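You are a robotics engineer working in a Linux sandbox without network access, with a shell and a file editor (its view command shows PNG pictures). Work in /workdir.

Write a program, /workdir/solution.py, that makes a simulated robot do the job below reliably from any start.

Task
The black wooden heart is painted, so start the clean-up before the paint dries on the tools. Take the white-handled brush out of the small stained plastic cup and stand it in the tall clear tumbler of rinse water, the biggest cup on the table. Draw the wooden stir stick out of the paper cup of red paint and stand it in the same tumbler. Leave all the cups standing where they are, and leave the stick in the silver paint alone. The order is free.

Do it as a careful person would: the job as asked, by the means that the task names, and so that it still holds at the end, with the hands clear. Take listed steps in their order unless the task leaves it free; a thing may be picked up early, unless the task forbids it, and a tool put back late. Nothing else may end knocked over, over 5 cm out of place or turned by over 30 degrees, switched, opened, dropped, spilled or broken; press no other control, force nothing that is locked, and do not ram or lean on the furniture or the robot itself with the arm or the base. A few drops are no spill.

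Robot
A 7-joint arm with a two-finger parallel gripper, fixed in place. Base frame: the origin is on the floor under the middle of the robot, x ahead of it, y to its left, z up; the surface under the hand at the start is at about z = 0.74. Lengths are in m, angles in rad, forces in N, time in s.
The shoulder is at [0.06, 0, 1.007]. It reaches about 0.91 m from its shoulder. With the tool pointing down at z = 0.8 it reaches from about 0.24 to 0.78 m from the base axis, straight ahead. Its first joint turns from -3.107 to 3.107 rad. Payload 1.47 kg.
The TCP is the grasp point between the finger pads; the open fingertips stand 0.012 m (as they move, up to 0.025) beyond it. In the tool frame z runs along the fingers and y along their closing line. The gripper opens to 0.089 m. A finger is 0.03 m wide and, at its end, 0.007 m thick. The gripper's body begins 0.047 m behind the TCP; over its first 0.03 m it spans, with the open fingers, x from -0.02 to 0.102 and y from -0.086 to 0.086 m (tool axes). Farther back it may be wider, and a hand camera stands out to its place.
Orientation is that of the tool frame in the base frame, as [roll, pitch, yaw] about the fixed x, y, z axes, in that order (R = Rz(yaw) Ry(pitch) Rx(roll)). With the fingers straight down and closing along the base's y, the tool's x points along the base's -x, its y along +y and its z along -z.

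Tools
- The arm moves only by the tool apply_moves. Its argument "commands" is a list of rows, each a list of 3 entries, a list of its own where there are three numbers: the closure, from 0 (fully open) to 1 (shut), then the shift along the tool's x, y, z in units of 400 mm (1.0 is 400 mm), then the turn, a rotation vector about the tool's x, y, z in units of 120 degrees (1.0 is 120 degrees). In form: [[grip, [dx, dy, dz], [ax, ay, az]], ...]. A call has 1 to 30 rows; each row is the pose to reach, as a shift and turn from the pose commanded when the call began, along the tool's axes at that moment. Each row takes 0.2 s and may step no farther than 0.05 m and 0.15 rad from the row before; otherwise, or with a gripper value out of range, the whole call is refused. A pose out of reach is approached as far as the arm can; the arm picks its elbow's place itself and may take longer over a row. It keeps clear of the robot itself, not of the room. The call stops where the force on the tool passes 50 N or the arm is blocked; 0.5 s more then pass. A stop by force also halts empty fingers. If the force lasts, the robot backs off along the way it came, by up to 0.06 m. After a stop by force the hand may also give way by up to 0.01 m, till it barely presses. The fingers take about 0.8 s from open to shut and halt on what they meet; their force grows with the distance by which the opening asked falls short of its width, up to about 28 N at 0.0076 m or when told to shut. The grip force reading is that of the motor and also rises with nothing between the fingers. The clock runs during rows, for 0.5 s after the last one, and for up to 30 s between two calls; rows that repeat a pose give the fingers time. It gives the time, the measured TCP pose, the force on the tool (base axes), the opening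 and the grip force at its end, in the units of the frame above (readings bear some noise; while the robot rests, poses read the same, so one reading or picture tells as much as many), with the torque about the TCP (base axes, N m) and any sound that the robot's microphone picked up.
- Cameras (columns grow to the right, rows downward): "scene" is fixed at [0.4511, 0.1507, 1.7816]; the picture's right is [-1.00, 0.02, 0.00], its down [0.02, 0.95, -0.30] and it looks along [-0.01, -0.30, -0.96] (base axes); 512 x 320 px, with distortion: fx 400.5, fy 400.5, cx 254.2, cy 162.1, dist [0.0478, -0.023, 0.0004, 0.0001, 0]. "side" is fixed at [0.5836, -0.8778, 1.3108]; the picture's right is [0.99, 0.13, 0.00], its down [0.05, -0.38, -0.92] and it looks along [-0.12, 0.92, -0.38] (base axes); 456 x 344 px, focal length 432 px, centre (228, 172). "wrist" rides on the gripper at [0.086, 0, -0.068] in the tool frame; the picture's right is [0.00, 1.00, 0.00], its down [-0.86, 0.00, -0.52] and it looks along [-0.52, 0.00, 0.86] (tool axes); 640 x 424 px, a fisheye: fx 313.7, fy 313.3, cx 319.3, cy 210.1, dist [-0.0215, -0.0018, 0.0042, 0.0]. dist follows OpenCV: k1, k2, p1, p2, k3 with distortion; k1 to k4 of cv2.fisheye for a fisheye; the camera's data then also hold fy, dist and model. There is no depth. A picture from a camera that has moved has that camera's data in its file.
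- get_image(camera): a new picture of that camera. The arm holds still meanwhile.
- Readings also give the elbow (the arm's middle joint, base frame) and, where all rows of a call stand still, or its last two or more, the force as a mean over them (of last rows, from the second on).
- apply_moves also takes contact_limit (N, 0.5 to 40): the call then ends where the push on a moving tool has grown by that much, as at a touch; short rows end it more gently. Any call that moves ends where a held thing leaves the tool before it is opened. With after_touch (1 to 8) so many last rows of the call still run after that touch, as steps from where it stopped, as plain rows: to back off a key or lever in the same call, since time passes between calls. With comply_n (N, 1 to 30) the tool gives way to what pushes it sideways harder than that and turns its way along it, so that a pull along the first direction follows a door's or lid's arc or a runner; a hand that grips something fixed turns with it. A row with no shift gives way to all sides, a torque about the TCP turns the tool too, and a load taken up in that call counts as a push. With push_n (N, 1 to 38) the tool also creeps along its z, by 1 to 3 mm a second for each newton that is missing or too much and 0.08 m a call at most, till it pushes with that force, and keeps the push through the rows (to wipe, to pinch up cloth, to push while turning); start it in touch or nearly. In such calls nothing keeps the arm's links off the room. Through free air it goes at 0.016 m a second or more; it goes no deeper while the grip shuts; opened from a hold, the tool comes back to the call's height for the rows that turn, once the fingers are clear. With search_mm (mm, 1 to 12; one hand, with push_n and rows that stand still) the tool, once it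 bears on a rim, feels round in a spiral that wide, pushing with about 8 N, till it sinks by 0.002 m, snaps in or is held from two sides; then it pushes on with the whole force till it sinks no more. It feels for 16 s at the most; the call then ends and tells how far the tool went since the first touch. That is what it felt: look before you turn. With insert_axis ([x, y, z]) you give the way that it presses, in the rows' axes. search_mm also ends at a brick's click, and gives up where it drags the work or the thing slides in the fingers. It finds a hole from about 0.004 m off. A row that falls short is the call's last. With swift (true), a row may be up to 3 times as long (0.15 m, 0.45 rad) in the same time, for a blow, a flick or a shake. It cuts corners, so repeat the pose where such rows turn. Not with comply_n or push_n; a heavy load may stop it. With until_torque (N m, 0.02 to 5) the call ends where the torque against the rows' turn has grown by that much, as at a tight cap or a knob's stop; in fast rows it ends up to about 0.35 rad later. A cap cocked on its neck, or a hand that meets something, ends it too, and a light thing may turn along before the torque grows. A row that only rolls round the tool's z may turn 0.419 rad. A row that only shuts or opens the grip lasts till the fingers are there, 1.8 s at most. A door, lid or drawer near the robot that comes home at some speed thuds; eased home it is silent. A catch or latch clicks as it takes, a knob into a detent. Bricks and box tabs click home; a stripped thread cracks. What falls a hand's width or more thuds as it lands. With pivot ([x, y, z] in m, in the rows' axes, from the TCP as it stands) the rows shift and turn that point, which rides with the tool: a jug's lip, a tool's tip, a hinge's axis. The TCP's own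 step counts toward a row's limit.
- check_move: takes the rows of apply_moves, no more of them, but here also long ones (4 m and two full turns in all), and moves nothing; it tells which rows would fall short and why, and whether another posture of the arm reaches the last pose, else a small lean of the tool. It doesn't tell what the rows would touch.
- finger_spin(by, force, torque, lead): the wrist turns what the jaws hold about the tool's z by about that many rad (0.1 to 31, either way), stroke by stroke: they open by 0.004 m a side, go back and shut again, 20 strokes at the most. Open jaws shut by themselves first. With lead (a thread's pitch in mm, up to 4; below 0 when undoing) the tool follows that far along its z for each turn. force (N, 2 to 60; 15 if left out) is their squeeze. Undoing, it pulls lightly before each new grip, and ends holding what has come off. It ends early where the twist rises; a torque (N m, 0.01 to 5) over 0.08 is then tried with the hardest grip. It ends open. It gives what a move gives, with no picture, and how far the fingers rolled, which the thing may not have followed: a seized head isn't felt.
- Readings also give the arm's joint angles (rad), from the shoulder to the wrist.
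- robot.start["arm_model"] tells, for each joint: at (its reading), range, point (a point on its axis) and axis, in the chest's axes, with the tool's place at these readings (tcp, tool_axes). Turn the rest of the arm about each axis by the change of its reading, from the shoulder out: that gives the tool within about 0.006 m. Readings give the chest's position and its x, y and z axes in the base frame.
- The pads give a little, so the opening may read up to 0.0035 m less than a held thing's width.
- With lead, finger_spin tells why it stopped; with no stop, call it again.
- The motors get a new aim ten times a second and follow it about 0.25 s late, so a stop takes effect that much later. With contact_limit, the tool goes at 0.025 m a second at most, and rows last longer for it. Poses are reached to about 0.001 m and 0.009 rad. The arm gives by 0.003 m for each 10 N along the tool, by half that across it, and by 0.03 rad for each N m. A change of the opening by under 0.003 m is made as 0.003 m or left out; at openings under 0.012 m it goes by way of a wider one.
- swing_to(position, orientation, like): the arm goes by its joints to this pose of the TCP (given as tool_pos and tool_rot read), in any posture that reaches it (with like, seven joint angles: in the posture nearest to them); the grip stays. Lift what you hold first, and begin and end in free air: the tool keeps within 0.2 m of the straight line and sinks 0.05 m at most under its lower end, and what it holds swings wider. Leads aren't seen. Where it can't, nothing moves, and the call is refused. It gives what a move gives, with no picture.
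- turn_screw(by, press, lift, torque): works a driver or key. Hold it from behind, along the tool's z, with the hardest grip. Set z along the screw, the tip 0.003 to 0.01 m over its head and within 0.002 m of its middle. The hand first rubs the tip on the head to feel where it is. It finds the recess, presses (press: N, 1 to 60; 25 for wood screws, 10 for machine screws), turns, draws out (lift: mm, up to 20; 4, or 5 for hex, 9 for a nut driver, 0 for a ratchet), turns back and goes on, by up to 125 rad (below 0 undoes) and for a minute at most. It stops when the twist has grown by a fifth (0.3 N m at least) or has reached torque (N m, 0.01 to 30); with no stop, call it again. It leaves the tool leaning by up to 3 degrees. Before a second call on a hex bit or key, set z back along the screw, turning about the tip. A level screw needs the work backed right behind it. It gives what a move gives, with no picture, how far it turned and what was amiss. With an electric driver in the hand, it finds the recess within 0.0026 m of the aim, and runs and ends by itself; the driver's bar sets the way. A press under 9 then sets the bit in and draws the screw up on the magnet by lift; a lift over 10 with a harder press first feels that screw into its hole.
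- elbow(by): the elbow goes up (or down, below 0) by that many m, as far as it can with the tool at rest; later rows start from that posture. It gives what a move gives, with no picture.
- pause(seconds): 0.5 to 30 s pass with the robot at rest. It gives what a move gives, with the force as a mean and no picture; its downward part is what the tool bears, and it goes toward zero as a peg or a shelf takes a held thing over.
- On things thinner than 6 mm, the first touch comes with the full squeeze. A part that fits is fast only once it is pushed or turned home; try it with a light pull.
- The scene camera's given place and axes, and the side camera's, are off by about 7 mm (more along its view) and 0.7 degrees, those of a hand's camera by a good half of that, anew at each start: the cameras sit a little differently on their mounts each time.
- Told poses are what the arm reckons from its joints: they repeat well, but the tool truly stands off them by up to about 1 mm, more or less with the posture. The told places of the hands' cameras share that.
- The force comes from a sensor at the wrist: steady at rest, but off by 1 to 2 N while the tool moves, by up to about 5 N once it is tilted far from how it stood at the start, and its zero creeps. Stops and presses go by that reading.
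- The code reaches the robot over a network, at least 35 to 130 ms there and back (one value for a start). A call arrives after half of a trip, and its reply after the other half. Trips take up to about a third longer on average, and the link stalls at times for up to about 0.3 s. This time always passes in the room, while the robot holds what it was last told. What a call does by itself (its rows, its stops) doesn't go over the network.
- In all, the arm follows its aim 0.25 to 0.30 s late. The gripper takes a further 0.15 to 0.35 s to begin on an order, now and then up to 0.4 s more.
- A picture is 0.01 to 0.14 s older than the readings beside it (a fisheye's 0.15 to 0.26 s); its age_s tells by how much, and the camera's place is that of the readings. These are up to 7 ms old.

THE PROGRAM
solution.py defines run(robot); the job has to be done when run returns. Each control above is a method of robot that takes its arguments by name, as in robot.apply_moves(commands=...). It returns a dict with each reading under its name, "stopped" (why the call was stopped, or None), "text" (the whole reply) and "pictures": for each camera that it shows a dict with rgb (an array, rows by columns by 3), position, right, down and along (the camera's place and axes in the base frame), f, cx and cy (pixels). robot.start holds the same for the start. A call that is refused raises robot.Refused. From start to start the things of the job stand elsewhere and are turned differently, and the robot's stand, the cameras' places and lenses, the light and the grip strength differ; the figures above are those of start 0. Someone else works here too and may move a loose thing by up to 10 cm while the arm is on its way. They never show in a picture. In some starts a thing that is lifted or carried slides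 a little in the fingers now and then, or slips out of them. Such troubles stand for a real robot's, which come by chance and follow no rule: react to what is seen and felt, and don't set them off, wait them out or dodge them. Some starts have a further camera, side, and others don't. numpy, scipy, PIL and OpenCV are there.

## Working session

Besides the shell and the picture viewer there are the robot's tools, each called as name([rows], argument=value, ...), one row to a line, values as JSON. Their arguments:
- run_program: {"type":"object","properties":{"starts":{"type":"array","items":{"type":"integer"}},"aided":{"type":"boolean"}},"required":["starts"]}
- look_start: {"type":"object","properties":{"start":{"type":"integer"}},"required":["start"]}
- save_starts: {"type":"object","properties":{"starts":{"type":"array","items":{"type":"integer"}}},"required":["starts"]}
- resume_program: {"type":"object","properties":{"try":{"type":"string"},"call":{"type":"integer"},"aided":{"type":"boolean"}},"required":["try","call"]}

Start 0 reads:
time_s: 0.0
tool_pos: [0.4793, -0.2075, 1.1573]
tool_rot: [3.141, 0.002, 3.141]
ft_force: [0.0, 0.0, 0.0]
ft_torque: [0.0, 0.0, 0.0]
grip_width: 0.0889
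gripper_force: 0.0
joint angles: [-0.374, 0.014, -0.087, 1.477, 0.002, 1.649, 2.681]
elbow: [0.1109, -0.025, 1.299]
chest position: [-0.0, 0.0001, 1.0069]
chest axes: [[1.0, 0.0, 0.0], [0.0, 1.0, 0.0], [0.0, 0.0, 1.0]]
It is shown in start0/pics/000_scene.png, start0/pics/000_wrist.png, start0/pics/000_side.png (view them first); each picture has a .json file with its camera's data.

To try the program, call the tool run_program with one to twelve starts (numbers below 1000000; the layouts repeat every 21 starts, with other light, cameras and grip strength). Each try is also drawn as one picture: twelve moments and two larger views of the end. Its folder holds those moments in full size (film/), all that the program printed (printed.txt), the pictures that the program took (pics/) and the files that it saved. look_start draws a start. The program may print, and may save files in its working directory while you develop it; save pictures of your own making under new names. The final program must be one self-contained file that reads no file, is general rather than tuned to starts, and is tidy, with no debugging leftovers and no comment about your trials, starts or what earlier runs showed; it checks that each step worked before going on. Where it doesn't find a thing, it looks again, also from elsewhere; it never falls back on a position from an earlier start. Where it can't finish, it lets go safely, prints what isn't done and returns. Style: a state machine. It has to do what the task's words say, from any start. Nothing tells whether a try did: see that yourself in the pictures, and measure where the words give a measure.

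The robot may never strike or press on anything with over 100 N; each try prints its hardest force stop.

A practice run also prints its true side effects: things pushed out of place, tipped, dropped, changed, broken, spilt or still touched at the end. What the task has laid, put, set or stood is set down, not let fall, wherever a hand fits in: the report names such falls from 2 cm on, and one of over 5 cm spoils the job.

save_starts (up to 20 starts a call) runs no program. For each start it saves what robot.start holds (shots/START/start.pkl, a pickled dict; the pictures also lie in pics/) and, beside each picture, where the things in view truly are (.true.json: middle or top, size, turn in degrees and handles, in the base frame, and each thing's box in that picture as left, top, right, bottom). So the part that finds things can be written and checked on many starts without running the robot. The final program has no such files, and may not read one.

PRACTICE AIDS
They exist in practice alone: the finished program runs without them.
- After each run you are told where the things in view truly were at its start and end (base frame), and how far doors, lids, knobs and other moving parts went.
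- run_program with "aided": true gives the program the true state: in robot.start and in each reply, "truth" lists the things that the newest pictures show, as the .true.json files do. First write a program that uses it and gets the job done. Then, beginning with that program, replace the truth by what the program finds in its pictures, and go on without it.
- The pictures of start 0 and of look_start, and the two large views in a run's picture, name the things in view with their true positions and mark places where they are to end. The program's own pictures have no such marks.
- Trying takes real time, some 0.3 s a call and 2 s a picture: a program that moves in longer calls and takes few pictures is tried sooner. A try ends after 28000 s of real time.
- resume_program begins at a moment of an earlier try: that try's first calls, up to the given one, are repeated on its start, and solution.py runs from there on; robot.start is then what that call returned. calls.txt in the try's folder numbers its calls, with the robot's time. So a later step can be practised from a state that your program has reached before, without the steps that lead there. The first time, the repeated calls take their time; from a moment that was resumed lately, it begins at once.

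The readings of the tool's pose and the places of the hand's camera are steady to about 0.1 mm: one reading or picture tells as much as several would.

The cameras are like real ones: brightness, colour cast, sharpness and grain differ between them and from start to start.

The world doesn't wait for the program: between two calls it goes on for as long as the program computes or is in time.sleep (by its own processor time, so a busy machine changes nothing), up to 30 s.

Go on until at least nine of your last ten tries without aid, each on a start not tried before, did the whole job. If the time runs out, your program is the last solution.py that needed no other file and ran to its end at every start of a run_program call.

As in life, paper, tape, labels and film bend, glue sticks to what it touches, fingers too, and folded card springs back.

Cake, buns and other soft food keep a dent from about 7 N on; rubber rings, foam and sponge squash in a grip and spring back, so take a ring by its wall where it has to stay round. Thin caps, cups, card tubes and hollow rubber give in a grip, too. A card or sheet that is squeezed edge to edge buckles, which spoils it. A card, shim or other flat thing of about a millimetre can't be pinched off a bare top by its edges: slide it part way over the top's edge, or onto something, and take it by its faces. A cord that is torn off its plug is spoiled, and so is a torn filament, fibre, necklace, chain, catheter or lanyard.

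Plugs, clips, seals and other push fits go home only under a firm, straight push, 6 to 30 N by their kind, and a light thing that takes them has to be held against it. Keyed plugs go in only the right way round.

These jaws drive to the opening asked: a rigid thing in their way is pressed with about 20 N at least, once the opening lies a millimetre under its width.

```bash
cd /workdir; ls -laR . | head -50; cat start0/pics/*.json; nproc; python3 -c "import cv2, scipy, numpy; print(cv2.__version__, scipy.__version__, numpy.__version__)"; pip list 2>/dev/null
```

```text
.:
total 16
drwxr-xr-x  4 agent agent 4096 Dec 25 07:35 .
drwxr-xr-x 22 root  root  4096 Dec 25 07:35 ..
drwxr-xr-x  2 agent agent 4096 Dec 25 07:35 pics
drwxr-xr-x  3 agent agent 4096 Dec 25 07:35 start0

./pics:
total 8
drwxr-xr-x 2 agent agent 4096 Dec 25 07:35 .
drwxr-xr-x 4 agent agent 4096 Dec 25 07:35 ..

./start0:
total 12
drwxr-xr-x 3 agent agent 4096 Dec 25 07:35 .
drwxr-xr-x 4 agent agent 4096 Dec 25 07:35 ..
drwxr-xr-x 2 agent agent 4096 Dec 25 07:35 pics

./start0/pics:
total 852
drwxr-xr-x 2 agent agent   4096 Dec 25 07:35 .
drwxr-xr-x 3 agent agent   4096 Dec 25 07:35 ..
-rw-r--r-- 1 agent agent    273 Jan  1  1970 000_scene.json
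-rw-r--r-- 1 agent agent 235694 Jan  1  1970 000_scene.png
-rw-r--r-- 1 agent agent    198 Jan  1  1970 000_side.json
-rw-r--r-- 1 agent agent 232442 Jan  1  1970 000_side.png
-rw-r--r-- 1 agent agent    272 Jan  1  1970 000_wrist.json
-rw-r--r-- 1 agent agent 378861 Jan  1  1970 000_wrist.png
{"position": [0.4511, 0.1507, 1.7816], "right": [-0.9997, 0.0237, 0.0], "down": [0.0226, 0.9549, -0.296], "along": [-0.007, -0.2959, -0.9552], "f": 400.5, "cx": 254.2, "cy": 162.1, "fy": 400.5, "dist": [0.0478, -0.023, 0.0004, 0.0001, 0], "model": "radial", "age_s": 0.054}{"position": [0.5836, -0.8778, 1.3108], "right": [0.9912, 0.1323, 0.0], "down": [0.0505, -0.3784, -0.9243], "along": [-0.1223, 0.9161, -0.3818], "f": 431.9, "cx": 228.0, "cy": 172.0, "age_s": 0.043}{"position": [0.3926, -0.2076, 1.2242], "right": [-0.0003, 1.0, -0.0004], "down": [0.8558, 0.0005, 0.5174], "along": [0.5174, -0.0002, -0.8558], "f": 313.7, "cx": 319.3, "cy": 210.1, "fy": 313.3, "dist": [-0.0215, -0.0018, 0.0042, 0.0], "model": "fisheye", "age_s": 0.163}2
4.12.0 1.16.1 2.3.5
```

View /workdir/start0/pics/000_scene.png

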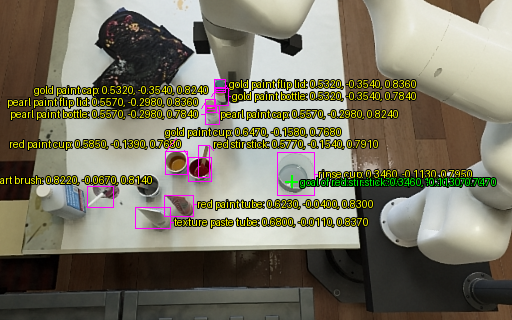

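View /workdir/start0/pics/000_wrist.png

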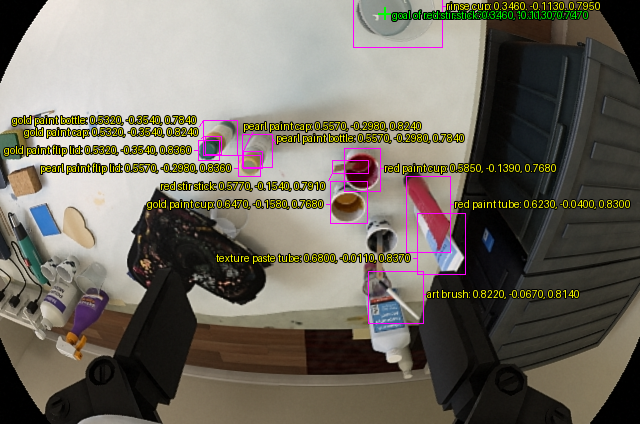

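View /workdir/start0/pics/000_side.png

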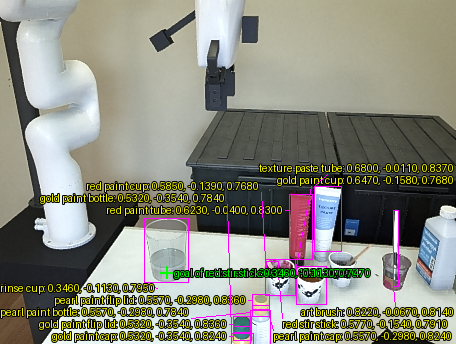

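save_starts(starts=[0,1,2,3,4,5,6,7,8,9,10,11,12,13,14,15,16,17,18,19])

```text
shots/0: start.pkl, pics/000_scene.true.json, pics/000_wrist.true.json, pics/000_side.true.json
shots/1: start.pkl, pics/000_scene.true.json, pics/000_wrist.true.json, pics/000_side.true.json
shots/2: start.pkl, pics/000_scene.true.json, pics/000_wrist.true.json, pics/000_side.true.json
shots/3: start.pkl, pics/000_scene.true.json, pics/000_wrist.true.json, pics/000_side.true.json
shots/4: start.pkl, pics/000_scene.true.json, pics/000_wrist.true.json, pics/000_side.true.json
shots/5: start.pkl, pics/000_scene.true.json, pics/000_wrist.true.json, pics/000_side.true.json
shots/6: start.pkl, pics/000_scene.true.json, pics/000_wrist.true.json, pics/000_side.true.json
shots/7: start.pkl, pics/000_scene.true.json, pics/000_wrist.true.json, pics/000_side.true.json
shots/8: start.pkl, pics/000_scene.true.json, pics/000_wrist.true.json, pics/000_side.true.json
shots/9: start.pkl, pics/000_scene.true.json, pics/000_wrist.true.json, pics/000_side.true.json
shots/10: start.pkl, pics/000_scene.true.json, pics/000_wrist.true.json, pics/000_side.true.json
shots/11: start.pkl, pics/000_scene.true.json, pics/000_wrist.true.json, pics/000_side.true.json
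shots/12: start.pkl, pics/000_scene.true.json, pics/000_wrist.true.json, pics/000_side.true.json
shots/13: start.pkl, pics/000_scene.true.json, pics/000_wrist.true.json, pics/000_side.true.json
shots/14: start.pkl, pics/000_scene.true.json, pics/000_wrist.true.json, pics/000_side.true.json
shots/15: start.pkl, pics/000_scene.true.json, pics/000_wrist.true.json, pics/000_side.true.json
shots/16: start.pkl, pics/000_scene.true.json, pics/000_wrist.true.json, pics/000_side.true.json
shots/17: start.pkl, pics/000_scene.true.json, pics/000_wrist.true.json, pics/000_side.true.json
shots/18: start.pkl, pics/000_scene.true.json, pics/000_wrist.true.json, pics/000_side.true.json
shots/19: start.pkl, pics/000_scene.true.json, pics/000_wrist.true.json, pics/000_side.true.json
```

```bash
cd /workdir; ls shots/0 shots/0/pics shots/1/pics; cat shots/0/pics/000_scene.true.json; echo; python3 -c "
import pickle
d=pickle.load(open('shots/0/start.pkl','rb'))
for k,v in d.items():
    if k=='pictures':
        for c,p in v.items(): print(c,{a:(b if a!='rgb' else b.shape) for a,b in p.items()})
    else: print(k,repr(v))
"
```

```text
shots/0:
pics
start.pkl

shots/0/pics:
000_scene.json
000_scene.png
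000_scene.true.json
000_side.json
000_side.png
000_side.true.json
000_wrist.json
000_wrist.png
000_wrist.true.json

shots/1/pics:
000_scene.json
000_scene.png
000_scene.true.json
000_side.json
000_side.png
000_side.true.json
000_wrist.json
000_wrist.png
000_wrist.true.json
{"time_s": 0.0, "things": [{"name": "art brush", "centre": [0.822, -0.067, 0.814], "size": [0.008, 0.008, 0.16], "yaw": 179.0, "tilt": 30, "foot_top_z": [0.743, 0.885], "box": [87, 186, 113, 207]}, {"name": "rinse cup", "centre": [0.346, -0.113, 0.795], "size": [0.086, 0.086, 0.11], "yaw": -153.0, "tilt": 0, "foot_top_z": [0.74, 0.85], "box": [277, 152, 314, 195]}, {"name": "red stir stick", "centre": [0.577, -0.154, 0.791], "size": [0.01, 0.002, 0.114], "yaw": -20.0, "tilt": 36, "foot_top_z": [0.744, 0.838], "box": [198, 145, 209, 177]}, {"name": "pearl paint flip lid", "centre": [0.557, -0.298, 0.836], "handles": [[0.548, -0.309, 0.837]], "moves": "turns", "axis": [-0.77, 0.64, 0.0], "pivot": [0.566, -0.287, 0.832], "now": -0.0, "shut_open": [0.0, 150.0], "box": [205, 99, 215, 109]}, {"name": "pearl paint cap", "centre": [0.557, -0.298, 0.824], "size": [0.027, 0.027, 0.016], "yaw": -5.0, "tilt": 0, "foot_top_z": [0.816, 0.831], "box": [206, 106, 216, 112]}, {"name": "gold paint flip lid", "centre": [0.532, -0.354, 0.836], "handles": [[0.541, -0.366, 0.837]], "moves": "turns", "axis": [-0.82, -0.57, 0.0], "pivot": [0.524, -0.342, 0.832], "now": -0.0, "shut_open": [0.0, 150.0], "box": [214, 79, 225, 90]}, {"name": "gold paint cap", "centre": [0.532, -0.354, 0.824], "size": [0.027, 0.027, 0.016], "yaw": -1.0, "tilt": 0, "foot_top_z": [0.816, 0.831], "box": [215, 87, 225, 92]}, {"name": "pearl paint bottle", "centre": [0.557, -0.298, 0.784], "size": [0.033, 0.033, 0.088], "yaw": -5.0, "tilt": 0, "foot_top_z":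 [0.74, 0.828], "box": [205, 105, 219, 124]}, {"name": "red paint tube", "centre": [0.623, -0.04, 0.83], "size": [0.045, 0.037, 0.157], "yaw": 173.0, "tilt": 180, "foot_top_z": [0.752, 0.909], "box": [164, 195, 193, 216]}, {"name": "gold paint bottle", "centre": [0.532, -0.354, 0.784], "size": [0.033, 0.033, 0.088], "yaw": -1.0, "tilt": 0, "foot_top_z": [0.74, 0.828], "box": [214, 88, 228, 105]}, {"name": "red paint cup", "centre": [0.585, -0.139, 0.768], "size": [0.056, 0.052, 0.056], "yaw": -6.0, "tilt": 0, "foot_top_z": [0.74, 0.796], "box": [188, 157, 211, 181]}, {"name": "gold paint cup", "centre": [0.647, -0.158, 0.768], "size": [0.054, 0.054, 0.056], "yaw": -10.0, "tilt": 0, "foot_top_z": [0.74, 0.796], "box": [165, 151, 187, 174]}, {"name": "texture paste tube", "centre": [0.68, -0.011, 0.837], "size": [0.055, 0.039, 0.157], "yaw": 169.0, "tilt": 180, "foot_top_z": [0.759, 0.916], "box": [135, 207, 170, 228]}]}
stopped None
text 'time_s: 0.0\ntool_pos: [0.4793, -0.2075, 1.1573]\ntool_rot: [3.141, 0.002, 3.141]\nft_force: [0.0, 0.0, 0.0]\nft_torque: [0.0, 0.0, 0.0]\ngrip_width: 0.0889\ngripper_force: 0.0\njoint angles: [-0.374, 0.014, -0.087, 1.477, 0.002, 1.649, 2.681]\nelbow: [0.1109, -0.025, 1.299]\nchest position: [-0.0, 0.0001, 1.0069]\nchest axes: [[1.0, 0.0, 0.0], [0.0, 1.0, 0.0], [0.0, 0.0, 1.0]]'
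time_s 0.0
tool_pos [0.4793, -0.2075, 1.1573]
tool_rot [3.141, 0.002, 3.141]
ft_force [0.0, 0.0, 0.0]
ft_torque [0.0, 0.0, 0.0]
grip_width 0.0889
gripper_force 0.0
joint angles [-0.374, 0.014, -0.087, 1.477, 0.002, 1.649, 2.681]
elbow [0.1109, -0.025, 1.299]
chest position [-0.0, 0.0001, 1.0069]
chest axes [[1.0, 0.0, 0.0], [0.0, 1.0, 0.0], [0.0, 0.0, 1.0]]
scene {'position': array([0.4511, 0.1507, 1.7816]), 'right': array([-0.9997,  0.0237,  0.    ]), 'down': array([ 0.0226,  0.9549, -0.296 ]), 'along': array([-0.007 , -0.2959, -0.9552]), 'f': 400.5, 'cx': 254.2, 'cy': 162.1, 'fy': 400.5, 'dist': array([ 0.0478, -0.023 ,  0.0004,  0.0001,  0.    ]), 'model': 'radial', 'age_s': 0.054, 'rgb': (320, 512, 3)}
wrist {'position': array([ 0.3926, -0.2076,  1.2242]), 'right': array([-3.e-04,  1.e+00, -4.e-04]), 'down': array([8.558e-01, 5.000e-04, 5.174e-01]), 'along': array([ 5.174e-01, -2.000e-04, -8.558e-01]), 'f': 313.7, 'cx': 319.3, 'cy': 210.1, 'fy': 313.3, 'dist': array([-0.0215, -0.0018,  0.0042,  0.    ]), 'model': 'fisheye', 'age_s': 0.163, 'rgb': (424, 640, 3)}
side {'position': array([ 0.5836, -0.8778,  1.3108]), 'right': array([0.9912, 0.1323, 0.    ]), 'down': array([ 0.0505, -0.3784, -0.9243]), 'along': array([-0.1223,  0.9161, -0.3818]), 'f': 431.9, 'cx': 228.0, 'cy': 172.0, 'age_s': 0.043, 'rgb': (344, 456, 3)}
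arm_model {'at': [-0.37367, 0.01344, -0.08674, 1.47672, 0.00105, 1.65021, 2.68117], 'range': [[-3.05433, 3.05433], [-2.02458, 2.05949], [-3.05433, 3.05433], [-0.05236, 3.15905], [-3.05433, 3.05433], [-1.65806, 3.10669], [-3.05433, 3.05433]], 'point': [[0.06, 0.0, 0.0], [0.06, 0.0, 0.0], [0.0636, -0.0014, 0.293], [0.1107, -0.0248, 0.2923], [0.411, -0.1736, 0.3971], [0.411, -0.1736, 0.3971], [0.4792, -0.2074, 0.3002]], 'axis': [[0.0, 0.0, 1.0], [0.365, 0.931, 0.0], [0.0125, -0.0049, 0.9999], [0.4443, 0.8959, -0.0012], [0.893, -0.4428, 0.0806], [0.4442, 0.8959, -0.0002], [0.0011, -0.0007, -1.0]], 'slides': [False, False, False, False, False, False, False], 'tcp': [0.4793, -0.2075, 0.1504], 'tool_axes': [[-1.0, -0.0001, -0.0011], [-0.0001, 1.0, -0.0007], [0.0011, -0.0007, -1.0]]}
```

save_starts(starts=[20,21,22,23,24,25,26,27,28,29,30,31,32,33,34,35,36,37,38,39])

```text
shots/20: start.pkl, pics/000_scene.true.json, pics/000_wrist.true.json, pics/000_side.true.json
shots/21: start.pkl, pics/000_scene.true.json, pics/000_wrist.true.json, pics/000_side.true.json
shots/22: start.pkl, pics/000_scene.true.json, pics/000_wrist.true.json, pics/000_side.true.json
shots/23: start.pkl, pics/000_scene.true.json, pics/000_wrist.true.json, pics/000_side.true.json
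shots/24: start.pkl, pics/000_scene.true.json, pics/000_wrist.true.json, pics/000_side.true.json
shots/25: start.pkl, pics/000_scene.true.json, pics/000_wrist.true.json, pics/000_side.true.json
shots/26: start.pkl, pics/000_scene.true.json, pics/000_wrist.true.json, pics/000_side.true.json
shots/27: start.pkl, pics/000_scene.true.json, pics/000_wrist.true.json, pics/000_side.true.json
shots/28: start.pkl, pics/000_scene.true.json, pics/000_wrist.true.json, pics/000_side.true.json
shots/29: start.pkl, pics/000_scene.true.json, pics/000_wrist.true.json, pics/000_side.true.json
shots/30: start.pkl, pics/000_scene.true.json, pics/000_wrist.true.json, pics/000_side.true.json
shots/31: start.pkl, pics/000_scene.true.json, pics/000_wrist.true.json, pics/000_side.true.json
shots/32: start.pkl, pics/000_scene.true.json, pics/000_wrist.true.json, pics/000_side.true.json
shots/33: start.pkl, pics/000_scene.true.json, pics/000_wrist.true.json, pics/000_side.true.json
shots/34: start.pkl, pics/000_scene.true.json, pics/000_wrist.true.json, pics/000_side.true.json
shots/35: start.pkl, pics/000_scene.true.json, pics/000_wrist.true.json, pics/000_side.true.json
shots/36: start.pkl, pics/000_scene.true.json, pics/000_wrist.true.json, pics/000_side.true.json
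shots/37: start.pkl, pics/000_scene.true.json, pics/000_wrist.true.json, pics/000_side.true.json
shots/38: start.pkl, pics/000_scene.true.json, pics/000_wrist.true.json, pics/000_side.true.json
shots/39: start.pkl, pics/000_scene.true.json, pics/000_wrist.true.json, pics/000_side.true.json
```

```bash
cd /workdir; mkdir -p dev v; cat > dev/common.py <<'E'
import pickle, json, numpy as np, cv2, os
def load(s):
    d=pickle.load(open(f'/workdir/shots/{s}/start.pkl','rb'))
    T={}
    for c in d['pictures']:
        for t in json.load(open(f'/workdir/shots/{s}/pics/000_{c}.true.json'))['things']:
            T[t['name']]=t
    return d,T
def save(n,im): cv2.imwrite(f'/workdir/v/{n}.png',np.ascontiguousarray(im[...,::-1]) if im.ndim==3 else im)
def up(im,k): return cv2.resize(im,None,fx=k,fy=k,interpolation=cv2.INTER_CUBIC)
E
cat > dev/a.py <<'E'
from common import *
for s in range(40):
    d,T=load(s)
    print(s,list(d['pictures']),d['tool_pos'],d['pictures']['scene']['position'], d['pictures']['scene']['f'],d['pictures']['wrist']['f'])
    for n in ['art brush','rinse cup','red stir stick','red paint cup','gold paint cup','red paint tube','texture paste tube']:
        t=T.get(n)
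        if t: print('    ',n,t['centre'],t['size'],t['yaw'],t['tilt'],t['foot_top_z'])
        else: print('    ',n,None)
    if s<1: print(list(T))
d,T=load(0)
for c in d['pictures']: save('s0_'+c,up(d['pictures'][c]['rgb'],2.5))
E
cd dev; python3 a.py
```

```text
0 ['scene', 'wrist', 'side'] [0.4793, -0.2075, 1.1573] [0.4511 0.1507 1.7816] 400.5 313.7
     art brush [0.822, -0.067, 0.814] [0.008, 0.008, 0.16] 179.0 30 [0.743, 0.885]
     rinse cup [0.346, -0.113, 0.795] [0.086, 0.086, 0.11] -153.0 0 [0.74, 0.85]
     red stir stick [0.577, -0.154, 0.791] [0.01, 0.002, 0.114] -20.0 36 [0.744, 0.838]
     red paint cup [0.585, -0.139, 0.768] [0.056, 0.052, 0.056] -6.0 0 [0.74, 0.796]
     gold paint cup [0.647, -0.158, 0.768] [0.054, 0.054, 0.056] -10.0 0 [0.74, 0.796]
     red paint tube [0.623, -0.04, 0.83] [0.045, 0.037, 0.157] 173.0 180 [0.752, 0.909]
     texture paste tube [0.68, -0.011, 0.837] [0.055, 0.039, 0.157] 169.0 180 [0.759, 0.916]
['art brush', 'rinse cup', 'red stir stick', 'pearl paint flip lid', 'pearl paint cap', 'gold paint flip lid', 'gold paint cap', 'pearl paint bottle', 'red paint tube', 'gold paint bottle', 'red paint cup', 'gold paint cup', 'texture paste tube']
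1 ['scene', 'wrist', 'side'] [0.367, -0.0936, 1.1384] [ 0.626  -0.2772  1.8071] 337.4 313.7
     art brush [0.822, -0.117, 0.814] [0.008, 0.008, 0.16] 179.0 30 [0.743, 0.885]
     rinse cup [0.309, -0.179, 0.795] [0.086, 0.086, 0.11] -164.0 0 [0.74, 0.85]
     red stir stick [0.577, -0.204, 0.791] [0.01, 0.002, 0.114] -20.0 36 [0.744, 0.838]
     red paint cup [0.585, -0.189, 0.768] [0.056, 0.052, 0.056] -6.0 0 [0.74, 0.796]
     gold paint cup None
     red paint tube [0.623, -0.09, 0.83] [0.045, 0.037, 0.157] 173.0 180 [0.752, 0.909]
     texture paste tube [0.68, -0.061, 0.837] [0.055, 0.039, 0.157] 169.0 180 [0.759, 0.916]
2 ['scene', 'wrist', 'side'] [0.2737, -0.3343, 1.1493] [ 0.6938 -0.2205  2.2094] 414.6 313.7
     art brush [0.872, -0.067, 0.814] [0.008, 0.008, 0.16] 179.0 30 [0.743, 0.885]
     rinse cup [0.294, -0.139, 0.795] [0.086, 0.086, 0.11] 117.0 0 [0.74, 0.85]
     red stir stick [0.627, -0.154, 0.791] [0.01, 0.002, 0.114] -20.0 36 [0.744, 0.838]
     red paint cup None
     gold paint cup None
     red paint tube None
     texture paste tube None
3 ['scene', 'wrist', 'side'] [0.2393, -0.37, 1.147] [ 0.6913 -0.0325  1.8046] 251.3 313.7
     art brush [0.822, -0.067, 0.814] [0.008, 0.008, 0.16] 179.0 30 [0.743, 0.885]
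     rinse cup [0.315, -0.122, 0.795] [0.086, 0.086, 0.11] -78.0 0 [0.74, 0.85]
     red stir stick [0.577, -0.154, 0.791] [0.01, 0.002, 0.114] -20.0 36 [0.744, 0.838]
     red paint cup None
     gold paint cup None
     red paint tube None
     texture paste tube None
4 ['scene', 'wrist', 'side'] [0.4267, 0.2846, 1.0765] [0.7525 0.1265 1.8181] 318.2 313.7
     art brush [0.822, -0.067, 0.814] [0.008, 0.008, 0.16] 179.0 30 [0.743, 0.885]
     rinse cup [0.229, -0.063, 0.795] [0.086, 0.086, 0.11] 163.0 0 [0.74, 0.85]
     red stir stick [0.577, -0.154, 0.791] [0.01, 0.002, 0.114] -20.0 36 [0.744, 0.838]
     red paint cup None
     gold paint cup None
     red paint tube None
     texture paste tube None
5 ['scene', 'wrist', 'side'] [0.3897, 0.0378, 1.0713] [ 0.8358 -0.2772  2.1269] 427.6 313.7
     art brush [0.872, -0.067, 0.814] [0.008, 0.008, 0.16] 179.0 30 [0.743, 0.885]
     rinse cup [0.383, -0.243, 0.795] [0.086, 0.086, 0.11] 125.0 0 [0.74, 0.85]
     red stir stick [0.627, -0.154, 0.791] [0.01, 0.002, 0.114] -20.0 36 [0.744, 0.838]
     red paint cup [0.635, -0.139, 0.768] [0.056, 0.052, 0.056] -6.0 0 [0.74, 0.796]
     gold paint cup None
     red paint tube [0.673, -0.04, 0.83] [0.045, 0.037, 0.157] 173.0 180 [0.752, 0.909]
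     texture paste tube [0.73, -0.011, 0.837] [0.055, 0.039, 0.157] 169.0 180 [0.759, 0.916]
6 ['scene', 'wrist', 'side'] [0.3781, -0.0921, 1.1505] [0.6841 0.0395 1.7828] 427.6 313.7
     art brush [0.822, -0.017, 0.814] [0.008, 0.008, 0.16] 179.0 30 [0.743, 0.885]
     rinse cup [0.366, -0.083, 0.795] [0.086, 0.086, 0.11] -12.0 0 [0.74, 0.85]
     red stir stick [0.577, -0.104, 0.791] [0.01, 0.002, 0.114] -20.0 36 [0.744, 0.838]
     red paint cup [0.585, -0.089, 0.768] [0.056, 0.052, 0.056] -6.0 0 [0.74, 0.796]
     gold paint cup None
     red paint tube [0.623, 0.01, 0.83] [0.045, 0.037, 0.157] 173.0 180 [0.752, 0.909]
     texture paste tube None
7 ['scene', 'wrist', 'side'] [0.2729, -0.3767, 1.0749] [ 0.5781 -0.1925  1.8377] 249.3 313.7
     art brush [0.822, -0.067, 0.814] [0.008, 0.008, 0.16] 179.0 30 [0.743, 0.885]
     rinse cup [0.374, -0.069, 0.795] [0.086, 0.086, 0.11] 3.0 0 [0.74, 0.85]
     red stir stick [0.577, -0.154, 0.791] [0.01, 0.002, 0.114] -20.0 36 [0.744, 0.838]
     red paint cup None
     gold paint cup None
     red paint tube None
     texture paste tube None
8 ['scene', 'wrist', 'side'] [0.3836, -0.112, 1.1464] [0.6487 0.032  1.808 ] 427.6 313.7
     art brush [0.872, -0.017, 0.814] [0.008, 0.008, 0.16] 179.0 30 [0.743, 0.885]
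     rinse cup [0.399, -0.092, 0.795] [0.086, 0.086, 0.11] -33.0 0 [0.74, 0.85]
     red stir stick [0.627, -0.104, 0.791] [0.01, 0.002, 0.114] -20.0 36 [0.744, 0.838]
     red paint cup None
     gold paint cup None
     red paint tube None
     texture paste tube None
9 ['scene', 'wrist', 'side'] [0.4629, -0.0105, 1.135] [ 0.4533 -0.135   1.8573] 408.5 313.7
     art brush [0.822, -0.017, 0.814] [0.008, 0.008, 0.16] 179.0 30 [0.743, 0.885]
     rinse cup [0.266, -0.061, 0.795] [0.086, 0.086, 0.11] 17.0 0 [0.74, 0.85]
     red stir stick [0.577, -0.104, 0.791] [0.01, 0.002, 0.114] -20.0 36 [0.744, 0.838]
     red paint cup [0.585, -0.089, 0.768] [0.056, 0.052, 0.056] -6.0 0 [0.74, 0.796]
     gold paint cup [0.647, -0.108, 0.768] [0.054, 0.054, 0.056] -10.0 0 [0.74, 0.796]
     red paint tube [0.623, 0.01, 0.83] [0.045, 0.037, 0.157] 173.0 180 [0.752, 0.909]
     texture paste tube [0.68, 0.039, 0.837] [0.055, 0.039, 0.157] 169.0 180 [0.759, 0.916]
10 ['scene', 'wrist', 'side'] [0.3791, 0.0984, 1.1512] [ 0.7046 -0.1154  1.7682] 291.6 313.7
     art brush [0.872, -0.067, 0.814] [0.008, 0.008, 0.16] 179.0 30 [0.743, 0.885]
     rinse cup [0.48, -0.072, 0.795] [0.086, 0.086, 0.11] -118.0 0 [0.74, 0.85]
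     red stir stick [0.627, -0.154, 0.791] [0.01, 0.002, 0.114] -20.0 36 [0.744, 0.838]
     red paint cup None
     gold paint cup None
     red paint tube None
     texture paste tube None
11 ['scene', 'wrist', 'side'] [0.2624, -0.279, 1.1618] [ 0.7755 -0.0315  1.7893] 250.9 313.7
     art brush [0.822, -0.017, 0.814] [0.008, 0.008, 0.16] 179.0 30 [0.743, 0.885]
     rinse cup [0.285, -0.042, 0.795] [0.086, 0.086, 0.11] 9.0 0 [0.74, 0.85]
     red stir stick [0.577, -0.104, 0.791] [0.01, 0.002, 0.114] -20.0 36 [0.744, 0.838]
     red paint cup None
     gold paint cup None
     red paint tube None
     texture paste tube None
12 ['scene', 'wrist', 'side'] [0.2273, -0.2777, 1.1546] [ 0.7346 -0.159   1.7897] 270.1 313.7
     art brush [0.822, -0.017, 0.814] [0.008, 0.008, 0.16] 179.0 30 [0.743, 0.885]
     rinse cup [0.354, -0.1, 0.795] [0.086, 0.086, 0.11] 53.0 0 [0.74, 0.85]
     red stir stick [0.577, -0.104, 0.791] [0.01, 0.002, 0.114] -20.0 36 [0.744, 0.838]
     red paint cup None
     gold paint cup None
     red paint tube None
     texture paste tube None
13 ['scene', 'wrist', 'side'] [0.3919, -0.0005, 1.0733] [ 0.5855 -0.2856  2.1798] 427.6 313.7
     art brush [0.822, -0.017, 0.814] [0.008, 0.008, 0.16] 179.0 30 [0.743, 0.885]
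     rinse cup [0.287, -0.147, 0.795] [0.086, 0.086, 0.11] -66.0 0 [0.74, 0.85]
     red stir stick [0.577, -0.104, 0.791] [0.01, 0.002, 0.114] -20.0 36 [0.744, 0.838]
     red paint cup [0.585, -0.089, 0.768] [0.056, 0.052, 0.056] -6.0 0 [0.74, 0.796]
     gold paint cup [0.647, -0.108, 0.768] [0.054, 0.054, 0.056] -10.0 0 [0.74, 0.796]
     red paint tube [0.623, 0.01, 0.83] [0.045, 0.037, 0.157] 173.0 180 [0.752, 0.909]
     texture paste tube [0.68, 0.039, 0.837] [0.055, 0.039, 0.157] 169.0 180 [0.759, 0.916]
14 ['scene', 'wrist', 'side'] [0.4102, 0.0596, 1.0864] [ 0.63   -0.1719  1.7951] 374.2 313.7
     art brush [0.872, -0.067, 0.814] [0.008, 0.008, 0.16] 179.0 30 [0.743, 0.885]
     rinse cup [0.427, -0.066, 0.795] [0.086, 0.086, 0.11] 24.0 0 [0.74, 0.85]
     red stir stick [0.627, -0.154, 0.791] [0.01, 0.002, 0.114] -20.0 36 [0.744, 0.838]
     red paint cup [0.635, -0.139, 0.768] [0.056, 0.052, 0.056] -6.0 0 [0.74, 0.796]
     gold paint cup None
     red paint tube [0.673, -0.04, 0.83] [0.045, 0.037, 0.157] 173.0 180 [0.752, 0.909]
     texture paste tube [0.73, -0.011, 0.837] [0.055, 0.039, 0.157] 169.0 180 [0.759, 0.916]
15 ['scene', 'wrist', 'side'] [0.3341, -0.3877, 1.0798] [ 0.4447 -0.2626  1.8272] 427.6 313.7
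     art brush [0.872, -0.067, 0.814] [0.008, 0.008, 0.16] 179.0 30 [0.743, 0.885]
     rinse cup [0.424, -0.132, 0.795] [0.086, 0.086, 0.11] 4.0 0 [0.74, 0.85]
     red stir stick [0.627, -0.154, 0.791] [0.01, 0.002, 0.114] -20.0 36 [0.744, 0.838]
     red paint cup None
     gold paint cup None
     red paint tube None
     texture paste tube None
16 ['scene', 'wrist', 'side'] [0.3852, -0.2563, 1.0818] [ 0.3573 -0.1173  2.1803] 427.6 313.7
     art brush [0.822, -0.117, 0.814] [0.008, 0.008, 0.16] 179.0 30 [0.743, 0.885]
     rinse cup [0.321, -0.151, 0.795] [0.086, 0.086, 0.11] -2.0 0 [0.74, 0.85]
     red stir stick [0.577, -0.204, 0.791] [0.01, 0.002, 0.114] -20.0 36 [0.744, 0.838]
     red paint cup [0.585, -0.189, 0.768] [0.056, 0.052, 0.056] -6.0 0 [0.74, 0.796]
     gold paint cup [0.647, -0.208, 0.768] [0.054, 0.054, 0.056] -10.0 0 [0.74, 0.796]
     red paint tube [0.623, -0.09, 0.83] [0.045, 0.037, 0.157] 173.0 180 [0.752, 0.909]
     texture paste tube [0.68, -0.061, 0.837] [0.055, 0.039, 0.157] 169.0 180 [0.759, 0.916]
17 ['scene', 'wrist', 'side'] [0.391, -0.0267, 1.13] [ 0.6718 -0.1787  1.8184] 242.8 313.7
     art brush [0.822, -0.117, 0.814] [0.008, 0.008, 0.16] 179.0 30 [0.743, 0.885]
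     rinse cup [0.408, -0.625, 0.795] [0.086, 0.086, 0.11] -163.0 0 [0.74, 0.85]
     red stir stick [0.577, -0.204, 0.791] [0.01, 0.002, 0.114] -20.0 36 [0.744, 0.838]
     red paint cup [0.585, -0.189, 0.768] [0.056, 0.052, 0.056] -6.0 0 [0.74, 0.796]
     gold paint cup None
     red paint tube [0.623, -0.09, 0.83] [0.045, 0.037, 0.157] 173.0 180 [0.752, 0.909]
     texture paste tube [0.68, -0.061, 0.837] [0.055, 0.039, 0.157] 169.0 180 [0.759, 0.916]
18 ['scene', 'wrist', 'side'] [0.4234, -0.139, 1.1527] [0.6987 0.1044 1.7225] 394.2 313.7
     art brush [0.822, -0.117, 0.814] [0.008, 0.008, 0.16] 179.0 30 [0.743, 0.885]
     rinse cup [0.421, -0.148, 0.795] [0.086, 0.086, 0.11] -138.0 0 [0.74, 0.85]
     red stir stick [0.577, -0.204, 0.791] [0.01, 0.002, 0.114] -20.0 36 [0.744, 0.838]
     red paint cup [0.585, -0.189, 0.768] [0.056, 0.052, 0.056] -6.0 0 [0.74, 0.796]
     gold paint cup None
     red paint tube [0.623, -0.09, 0.83] [0.045, 0.037, 0.157] 173.0 180 [0.752, 0.909]
     texture paste tube [0.68, -0.061, 0.837] [0.055, 0.039, 0.157] 169.0 180 [0.759, 0.916]
19 ['scene', 'wrist', 'side'] [0.3908, 0.0197, 1.1471] [ 0.7633 -0.2936  1.7807] 305.0 313.7
     art brush [0.822, -0.117, 0.814] [0.008, 0.008, 0.16] 179.0 30 [0.743, 0.885]
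     rinse cup [0.417, -0.539, 0.795] [0.086, 0.086, 0.11] 153.0 0 [0.74, 0.85]
     red stir stick [0.577, -0.204, 0.791] [0.01, 0.002, 0.114] -20.0 36 [0.744, 0.838]
     red paint cup None
     gold paint cup None
     red paint tube [0.623, -0.09, 0.83] [0.045, 0.037, 0.157] 173.0 180 [0.752, 0.909]
     texture paste tube [0.68, -0.061, 0.837] [0.055, 0.039, 0.157] 169.0 180 [0.759, 0.916]
20 ['scene', 'wrist', 'side'] [0.3415, 0.191, 1.1552] [ 0.7335 -0.0203  1.795 ] 253.3 313.7
     art brush [0.822, -0.017, 0.814] [0.008, 0.008, 0.16] 179.0 30 [0.743, 0.885]
     rinse cup [0.296, -0.009, 0.795] [0.086, 0.086, 0.11] 76.0 0 [0.74, 0.85]
     red stir stick [0.577, -0.104, 0.791] [0.01, 0.002, 0.114] -20.0 36 [0.744, 0.838]
     red paint cup None
     gold paint cup None
     red paint tube None
     texture paste tube None
21 ['scene', 'wrist', 'side'] [0.2467, -0.2972, 1.1471] [0.5209 0.0231 1.8105] 350.9 313.7
     art brush [0.822, -0.067, 0.814] [0.008, 0.008, 0.16] 179.0 30 [0.743, 0.885]
     rinse cup [0.346, -0.113, 0.795] [0.086, 0.086, 0.11] -153.0 0 [0.74, 0.85]
     red stir stick [0.577, -0.154, 0.791] [0.01, 0.002, 0.114] -20.0 36 [0.744, 0.838]
     red paint cup None
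     gold paint cup None
     red paint tube None
     texture paste tube None
22 ['scene', 'wrist', 'side'] [0.3148, -0.2761, 1.1675] [0.8539 0.0626 2.0955] 402.4 313.7
     art brush [0.822, -0.117, 0.814] [0.008, 0.008, 0.16] 179.0 30 [0.743, 0.885]
     rinse cup [0.309, -0.179, 0.795] [0.086, 0.086, 0.11] -164.0 0 [0.74, 0.85]
     red stir stick [0.577, -0.204, 0.791] [0.01, 0.002, 0.114] -20.0 36 [0.744, 0.838]
     red paint cup None
     gold paint cup None
     red paint tube None
     texture paste tube None
23 ['scene', 'wrist', 'side'] [0.4599, 0.079, 1.1004] [ 0.4556 -0.149   1.864 ] 364.2 313.7
     art brush [0.872, -0.067, 0.814] [0.008, 0.008, 0.16] 179.0 30 [0.743, 0.885]
     rinse cup [0.294, -0.139, 0.795] [0.086, 0.086, 0.11] 117.0 0 [0.74, 0.85]
     red stir stick [0.627, -0.154, 0.791] [0.01, 0.002, 0.114] -20.0 36 [0.744, 0.838]
     red paint cup [0.635, -0.139, 0.768] [0.056, 0.052, 0.056] -6.0 0 [0.74, 0.796]
     gold paint cup None
     red paint tube [0.673, -0.04, 0.83] [0.045, 0.037, 0.157] 173.0 180 [0.752, 0.909]
     texture paste tube [0.73, -0.011, 0.837] [0.055, 0.039, 0.157] 169.0 180 [0.759, 0.916]
24 ['scene', 'wrist', 'side'] [0.2936, -0.4358, 1.073] [ 0.7278 -0.1314  1.8149] 243.2 313.7
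     art brush [0.822, -0.067, 0.814] [0.008, 0.008, 0.16] 179.0 30 [0.743, 0.885]
     rinse cup [0.315, -0.122, 0.795] [0.086, 0.086, 0.11] -78.0 0 [0.74, 0.85]
     red stir stick [0.577, -0.154, 0.791] [0.01, 0.002, 0.114] -20.0 36 [0.744, 0.838]
     red paint cup None
     gold paint cup None
     red paint tube None
     texture paste tube None
25 ['scene', 'wrist', 'side'] [0.3832, -0.0805, 1.0782] [ 0.2637 -0.1937  1.8648] 427.6 313.7
     art brush [0.822, -0.067, 0.814] [0.008, 0.008, 0.16] 179.0 30 [0.743, 0.885]
     rinse cup [0.229, -0.063, 0.795] [0.086, 0.086, 0.11] 163.0 0 [0.74, 0.85]
     red stir stick [0.577, -0.154, 0.791] [0.01, 0.002, 0.114] -20.0 36 [0.744, 0.838]
     red paint cup [0.585, -0.139, 0.768] [0.056, 0.052, 0.056] -6.0 0 [0.74, 0.796]
     gold paint cup [0.647, -0.158, 0.768] [0.054, 0.054, 0.056] -10.0 0 [0.74, 0.796]
     red paint tube [0.623, -0.04, 0.83] [0.045, 0.037, 0.157] 173.0 180 [0.752, 0.909]
     texture paste tube [0.68, -0.011, 0.837] [0.055, 0.039, 0.157] 169.0 180 [0.759, 0.916]
26 ['scene', 'wrist', 'side'] [0.3894, -0.0462, 1.0728] [0.7048 0.1129 1.7684] 424.4 313.7
     art brush [0.872, -0.067, 0.814] [0.008, 0.008, 0.16] 179.0 30 [0.743, 0.885]
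     rinse cup [0.383, -0.243, 0.795] [0.086, 0.086, 0.11] 125.0 0 [0.74, 0.85]
     red stir stick [0.627, -0.154, 0.791] [0.01, 0.002, 0.114] -20.0 36 [0.744, 0.838]
     red paint cup [0.635, -0.139, 0.768] [0.056, 0.052, 0.056] -6.0 0 [0.74, 0.796]
     gold paint cup [0.697, -0.158, 0.768] [0.054, 0.054, 0.056] -10.0 0 [0.74, 0.796]
     red paint tube [0.673, -0.04, 0.83] [0.045, 0.037, 0.157] 173.0 180 [0.752, 0.909]
     texture paste tube [0.73, -0.011, 0.837] [0.055, 0.039, 0.157] 169.0 180 [0.759, 0.916]
27 ['scene', 'wrist', 'side'] [0.4352, 0.238, 1.1365] [ 0.3522 -0.1402  1.7944] 405.1 313.7
     art brush [0.822, -0.017, 0.814] [0.008, 0.008, 0.16] 179.0 30 [0.743, 0.885]
     rinse cup [0.366, -0.083, 0.795] [0.086, 0.086, 0.11] -12.0 0 [0.74, 0.85]
     red stir stick [0.577, -0.104, 0.791] [0.01, 0.002, 0.114] -20.0 36 [0.744, 0.838]
     red paint cup None
     gold paint cup None
     red paint tube [0.623, 0.01, 0.83] [0.045, 0.037, 0.157] 173.0 180 [0.752, 0.909]
     texture paste tube [0.68, 0.039, 0.837] [0.055, 0.039, 0.157] 169.0 180 [0.759, 0.916]
28 ['scene', 'wrist', 'side'] [0.379, 0.1461, 1.1405] [ 0.5356 -0.1558  1.7994] 427.6 313.7
     art brush [0.822, -0.067, 0.814] [0.008, 0.008, 0.16] 179.0 30 [0.743, 0.885]
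     rinse cup [0.374, -0.069, 0.795] [0.086, 0.086, 0.11] 3.0 0 [0.74, 0.85]
     red stir stick [0.577, -0.154, 0.791] [0.01, 0.002, 0.114] -20.0 36 [0.744, 0.838]
     red paint cup None
     gold paint cup None
     red paint tube [0.623, -0.04, 0.83] [0.045, 0.037, 0.157] 173.0 180 [0.752, 0.909]
     texture paste tube None
29 ['scene', 'wrist', 'side'] [0.3885, 0.052, 1.1454] [ 0.5462 -0.0988  1.821 ] 427.6 313.7
     art brush [0.872, -0.017, 0.814] [0.008, 0.008, 0.16] 179.0 30 [0.743, 0.885]
     rinse cup [0.399, -0.092, 0.795] [0.086, 0.086, 0.11] -33.0 0 [0.74, 0.85]
     red stir stick [0.627, -0.104, 0.791] [0.01, 0.002, 0.114] -20.0 36 [0.744, 0.838]
     red paint cup None
     gold paint cup None
     red paint tube [0.673, 0.01, 0.83] [0.045, 0.037, 0.157] 173.0 180 [0.752, 0.909]
     texture paste tube None
30 ['scene', 'wrist', 'side'] [0.4483, 0.0128, 1.09] [ 0.4163 -0.4978  2.1287] 427.6 313.7
     art brush [0.822, -0.017, 0.814] [0.008, 0.008, 0.16] 179.0 30 [0.743, 0.885]
     rinse cup [0.266, -0.061, 0.795] [0.086, 0.086, 0.11] 17.0 0 [0.74, 0.85]
     red stir stick [0.577, -0.104, 0.791] [0.01, 0.002, 0.114] -20.0 36 [0.744, 0.838]
     red paint cup [0.585, -0.089, 0.768] [0.056, 0.052, 0.056] -6.0 0 [0.74, 0.796]
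     gold paint cup [0.647, -0.108, 0.768] [0.054, 0.054, 0.056] -10.0 0 [0.74, 0.796]
     red paint tube [0.623, 0.01, 0.83] [0.045, 0.037, 0.157] 173.0 180 [0.752, 0.909]
     texture paste tube [0.68, 0.039, 0.837] [0.055, 0.039, 0.157] 169.0 180 [0.759, 0.916]
31 ['scene', 'wrist', 'side'] [0.3992, 0.0608, 1.1648] [ 0.7937 -0.0887  1.748 ] 276.2 313.7
     art brush [0.872, -0.067, 0.814] [0.008, 0.008, 0.16] 179.0 30 [0.743, 0.885]
     rinse cup [0.48, -0.072, 0.795] [0.086, 0.086, 0.11] -118.0 0 [0.74, 0.85]
     red stir stick [0.627, -0.154, 0.791] [0.01, 0.002, 0.114] -20.0 36 [0.744, 0.838]
     red paint cup None
     gold paint cup None
     red paint tube None
     texture paste tube None
32 ['scene', 'wrist', 'side'] [0.3204, -0.2933, 1.1604] [ 0.5724 -0.4101  1.8103] 427.6 313.7
     art brush [0.822, -0.017, 0.814] [0.008, 0.008, 0.16] 179.0 30 [0.743, 0.885]
     rinse cup [0.285, -0.042, 0.795] [0.086, 0.086, 0.11] 9.0 0 [0.74, 0.85]
     red stir stick [0.577, -0.104, 0.791] [0.01, 0.002, 0.114] -20.0 36 [0.744, 0.838]
     red paint cup None
     gold paint cup None
     red paint tube None
     texture paste tube None
33 ['scene', 'wrist', 'side'] [0.4376, -0.1662, 1.0922] [0.7538 0.0453 1.7635] 273.0 313.7
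     art brush [0.822, -0.017, 0.814] [0.008, 0.008, 0.16] 179.0 30 [0.743, 0.885]
     rinse cup [0.354, -0.1, 0.795] [0.086, 0.086, 0.11] 53.0 0 [0.74, 0.85]
     red stir stick [0.577, -0.104, 0.791] [0.01, 0.002, 0.114] -20.0 36 [0.744, 0.838]
     red paint cup [0.585, -0.089, 0.768] [0.056, 0.052, 0.056] -6.0 0 [0.74, 0.796]
     gold paint cup [0.647, -0.108, 0.768] [0.054, 0.054, 0.056] -10.0 0 [0.74, 0.796]
     red paint tube [0.623, 0.01, 0.83] [0.045, 0.037, 0.157] 173.0 180 [0.752, 0.909]
     texture paste tube [0.68, 0.039, 0.837] [0.055, 0.039, 0.157] 169.0 180 [0.759, 0.916]
34 ['scene', 'wrist', 'side'] [0.3626, 0.1478, 1.1254] [0.552  0.035  1.8445] 427.6 313.7
     art brush [0.822, -0.017, 0.814] [0.008, 0.008, 0.16] 179.0 30 [0.743, 0.885]
     rinse cup [0.287, -0.147, 0.795] [0.086, 0.086, 0.11] -66.0 0 [0.74, 0.85]
     red stir stick [0.577, -0.104, 0.791] [0.01, 0.002, 0.114] -20.0 36 [0.744, 0.838]
     red paint cup None
     gold paint cup None
     red paint tube [0.623, 0.01, 0.83] [0.045, 0.037, 0.157] 173.0 180 [0.752, 0.909]
     texture paste tube [0.68, 0.039, 0.837] [0.055, 0.039, 0.157] 169.0 180 [0.759, 0.916]
35 ['scene', 'wrist', 'side'] [0.3843, -0.0752, 1.1158] [ 0.7906 -0.2186  1.7599] 427.6 313.7
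     art brush [0.872, -0.067, 0.814] [0.008, 0.008, 0.16] 179.0 30 [0.743, 0.885]
     rinse cup [0.427, -0.066, 0.795] [0.086, 0.086, 0.11] 24.0 0 [0.74, 0.85]
     red stir stick [0.627, -0.154, 0.791] [0.01, 0.002, 0.114] -20.0 36 [0.744, 0.838]
     red paint cup [0.635, -0.139, 0.768] [0.056, 0.052, 0.056] -6.0 0 [0.74, 0.796]
     gold paint cup None
     red paint tube [0.673, -0.04, 0.83] [0.045, 0.037, 0.157] 173.0 180 [0.752, 0.909]
     texture paste tube None
36 ['scene', 'wrist', 'side'] [0.4537, -0.1476, 1.1425] [0.7636 0.1209 1.7438] 331.8 313.7
     art brush [0.872, -0.067, 0.814] [0.008, 0.008, 0.16] 179.0 30 [0.743, 0.885]
     rinse cup [0.424, -0.132, 0.795] [0.086, 0.086, 0.11] 4.0 0 [0.74, 0.85]
     red stir stick [0.627, -0.154, 0.791] [0.01, 0.002, 0.114] -20.0 36 [0.744, 0.838]
     red paint cup [0.635, -0.139, 0.768] [0.056, 0.052, 0.056] -6.0 0 [0.74, 0.796]
     gold paint cup [0.697, -0.158, 0.768] [0.054, 0.054, 0.056] -10.0 0 [0.74, 0.796]
     red paint tube [0.673, -0.04, 0.83] [0.045, 0.037, 0.157] 173.0 180 [0.752, 0.909]
     texture paste tube [0.73, -0.011, 0.837] [0.055, 0.039, 0.157] 169.0 180 [0.759, 0.916]
37 ['scene', 'wrist', 'side'] [0.2731, -0.2457, 1.0672] [0.3533 0.1059 1.7884] 417.3 313.7
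     art brush [0.822, -0.117, 0.814] [0.008, 0.008, 0.16] 179.0 30 [0.743, 0.885]
     rinse cup [0.321, -0.151, 0.795] [0.086, 0.086, 0.11] -2.0 0 [0.74, 0.85]
     red stir stick [0.577, -0.204, 0.791] [0.01, 0.002, 0.114] -20.0 36 [0.744, 0.838]
     red paint cup [0.585, -0.189, 0.768] [0.056, 0.052, 0.056] -6.0 0 [0.74, 0.796]
     gold paint cup None
     red paint tube None
     texture paste tube None
38 ['scene', 'wrist', 'side'] [0.4544, -0.2467, 1.1709] [ 0.5487 -0.2912  1.8474] 271.9 313.7
     art brush [0.822, -0.117, 0.814] [0.008, 0.008, 0.16] 179.0 30 [0.743, 0.885]
     rinse cup [0.408, -0.625, 0.795] [0.086, 0.086, 0.11] -163.0 0 [0.74, 0.85]
     red stir stick [0.577, -0.204, 0.791] [0.01, 0.002, 0.114] -20.0 36 [0.744, 0.838]
     red paint cup [0.585, -0.189, 0.768] [0.056, 0.052, 0.056] -6.0 0 [0.74, 0.796]
     gold paint cup [0.647, -0.208, 0.768] [0.054, 0.054, 0.056] -10.0 0 [0.74, 0.796]
     red paint tube [0.623, -0.09, 0.83] [0.045, 0.037, 0.157] 173.0 180 [0.752, 0.909]
     texture paste tube [0.68, -0.061, 0.837] [0.055, 0.039, 0.157] 169.0 180 [0.759, 0.916]
39 ['scene', 'wrist', 'side'] [0.3151, -0.0553, 1.1625] [ 0.5128 -0.2356  1.7831] 427.6 313.7
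     art brush [0.822, -0.117, 0.814] [0.008, 0.008, 0.16] 179.0 30 [0.743, 0.885]
     rinse cup [0.421, -0.148, 0.795] [0.086, 0.086, 0.11] -138.0 0 [0.74, 0.85]
     red stir stick [0.577, -0.204, 0.791] [0.01, 0.002, 0.114] -20.0 36 [0.744, 0.838]
     red paint cup None
     gold paint cup None
     red paint tube None
     texture paste tube None
```

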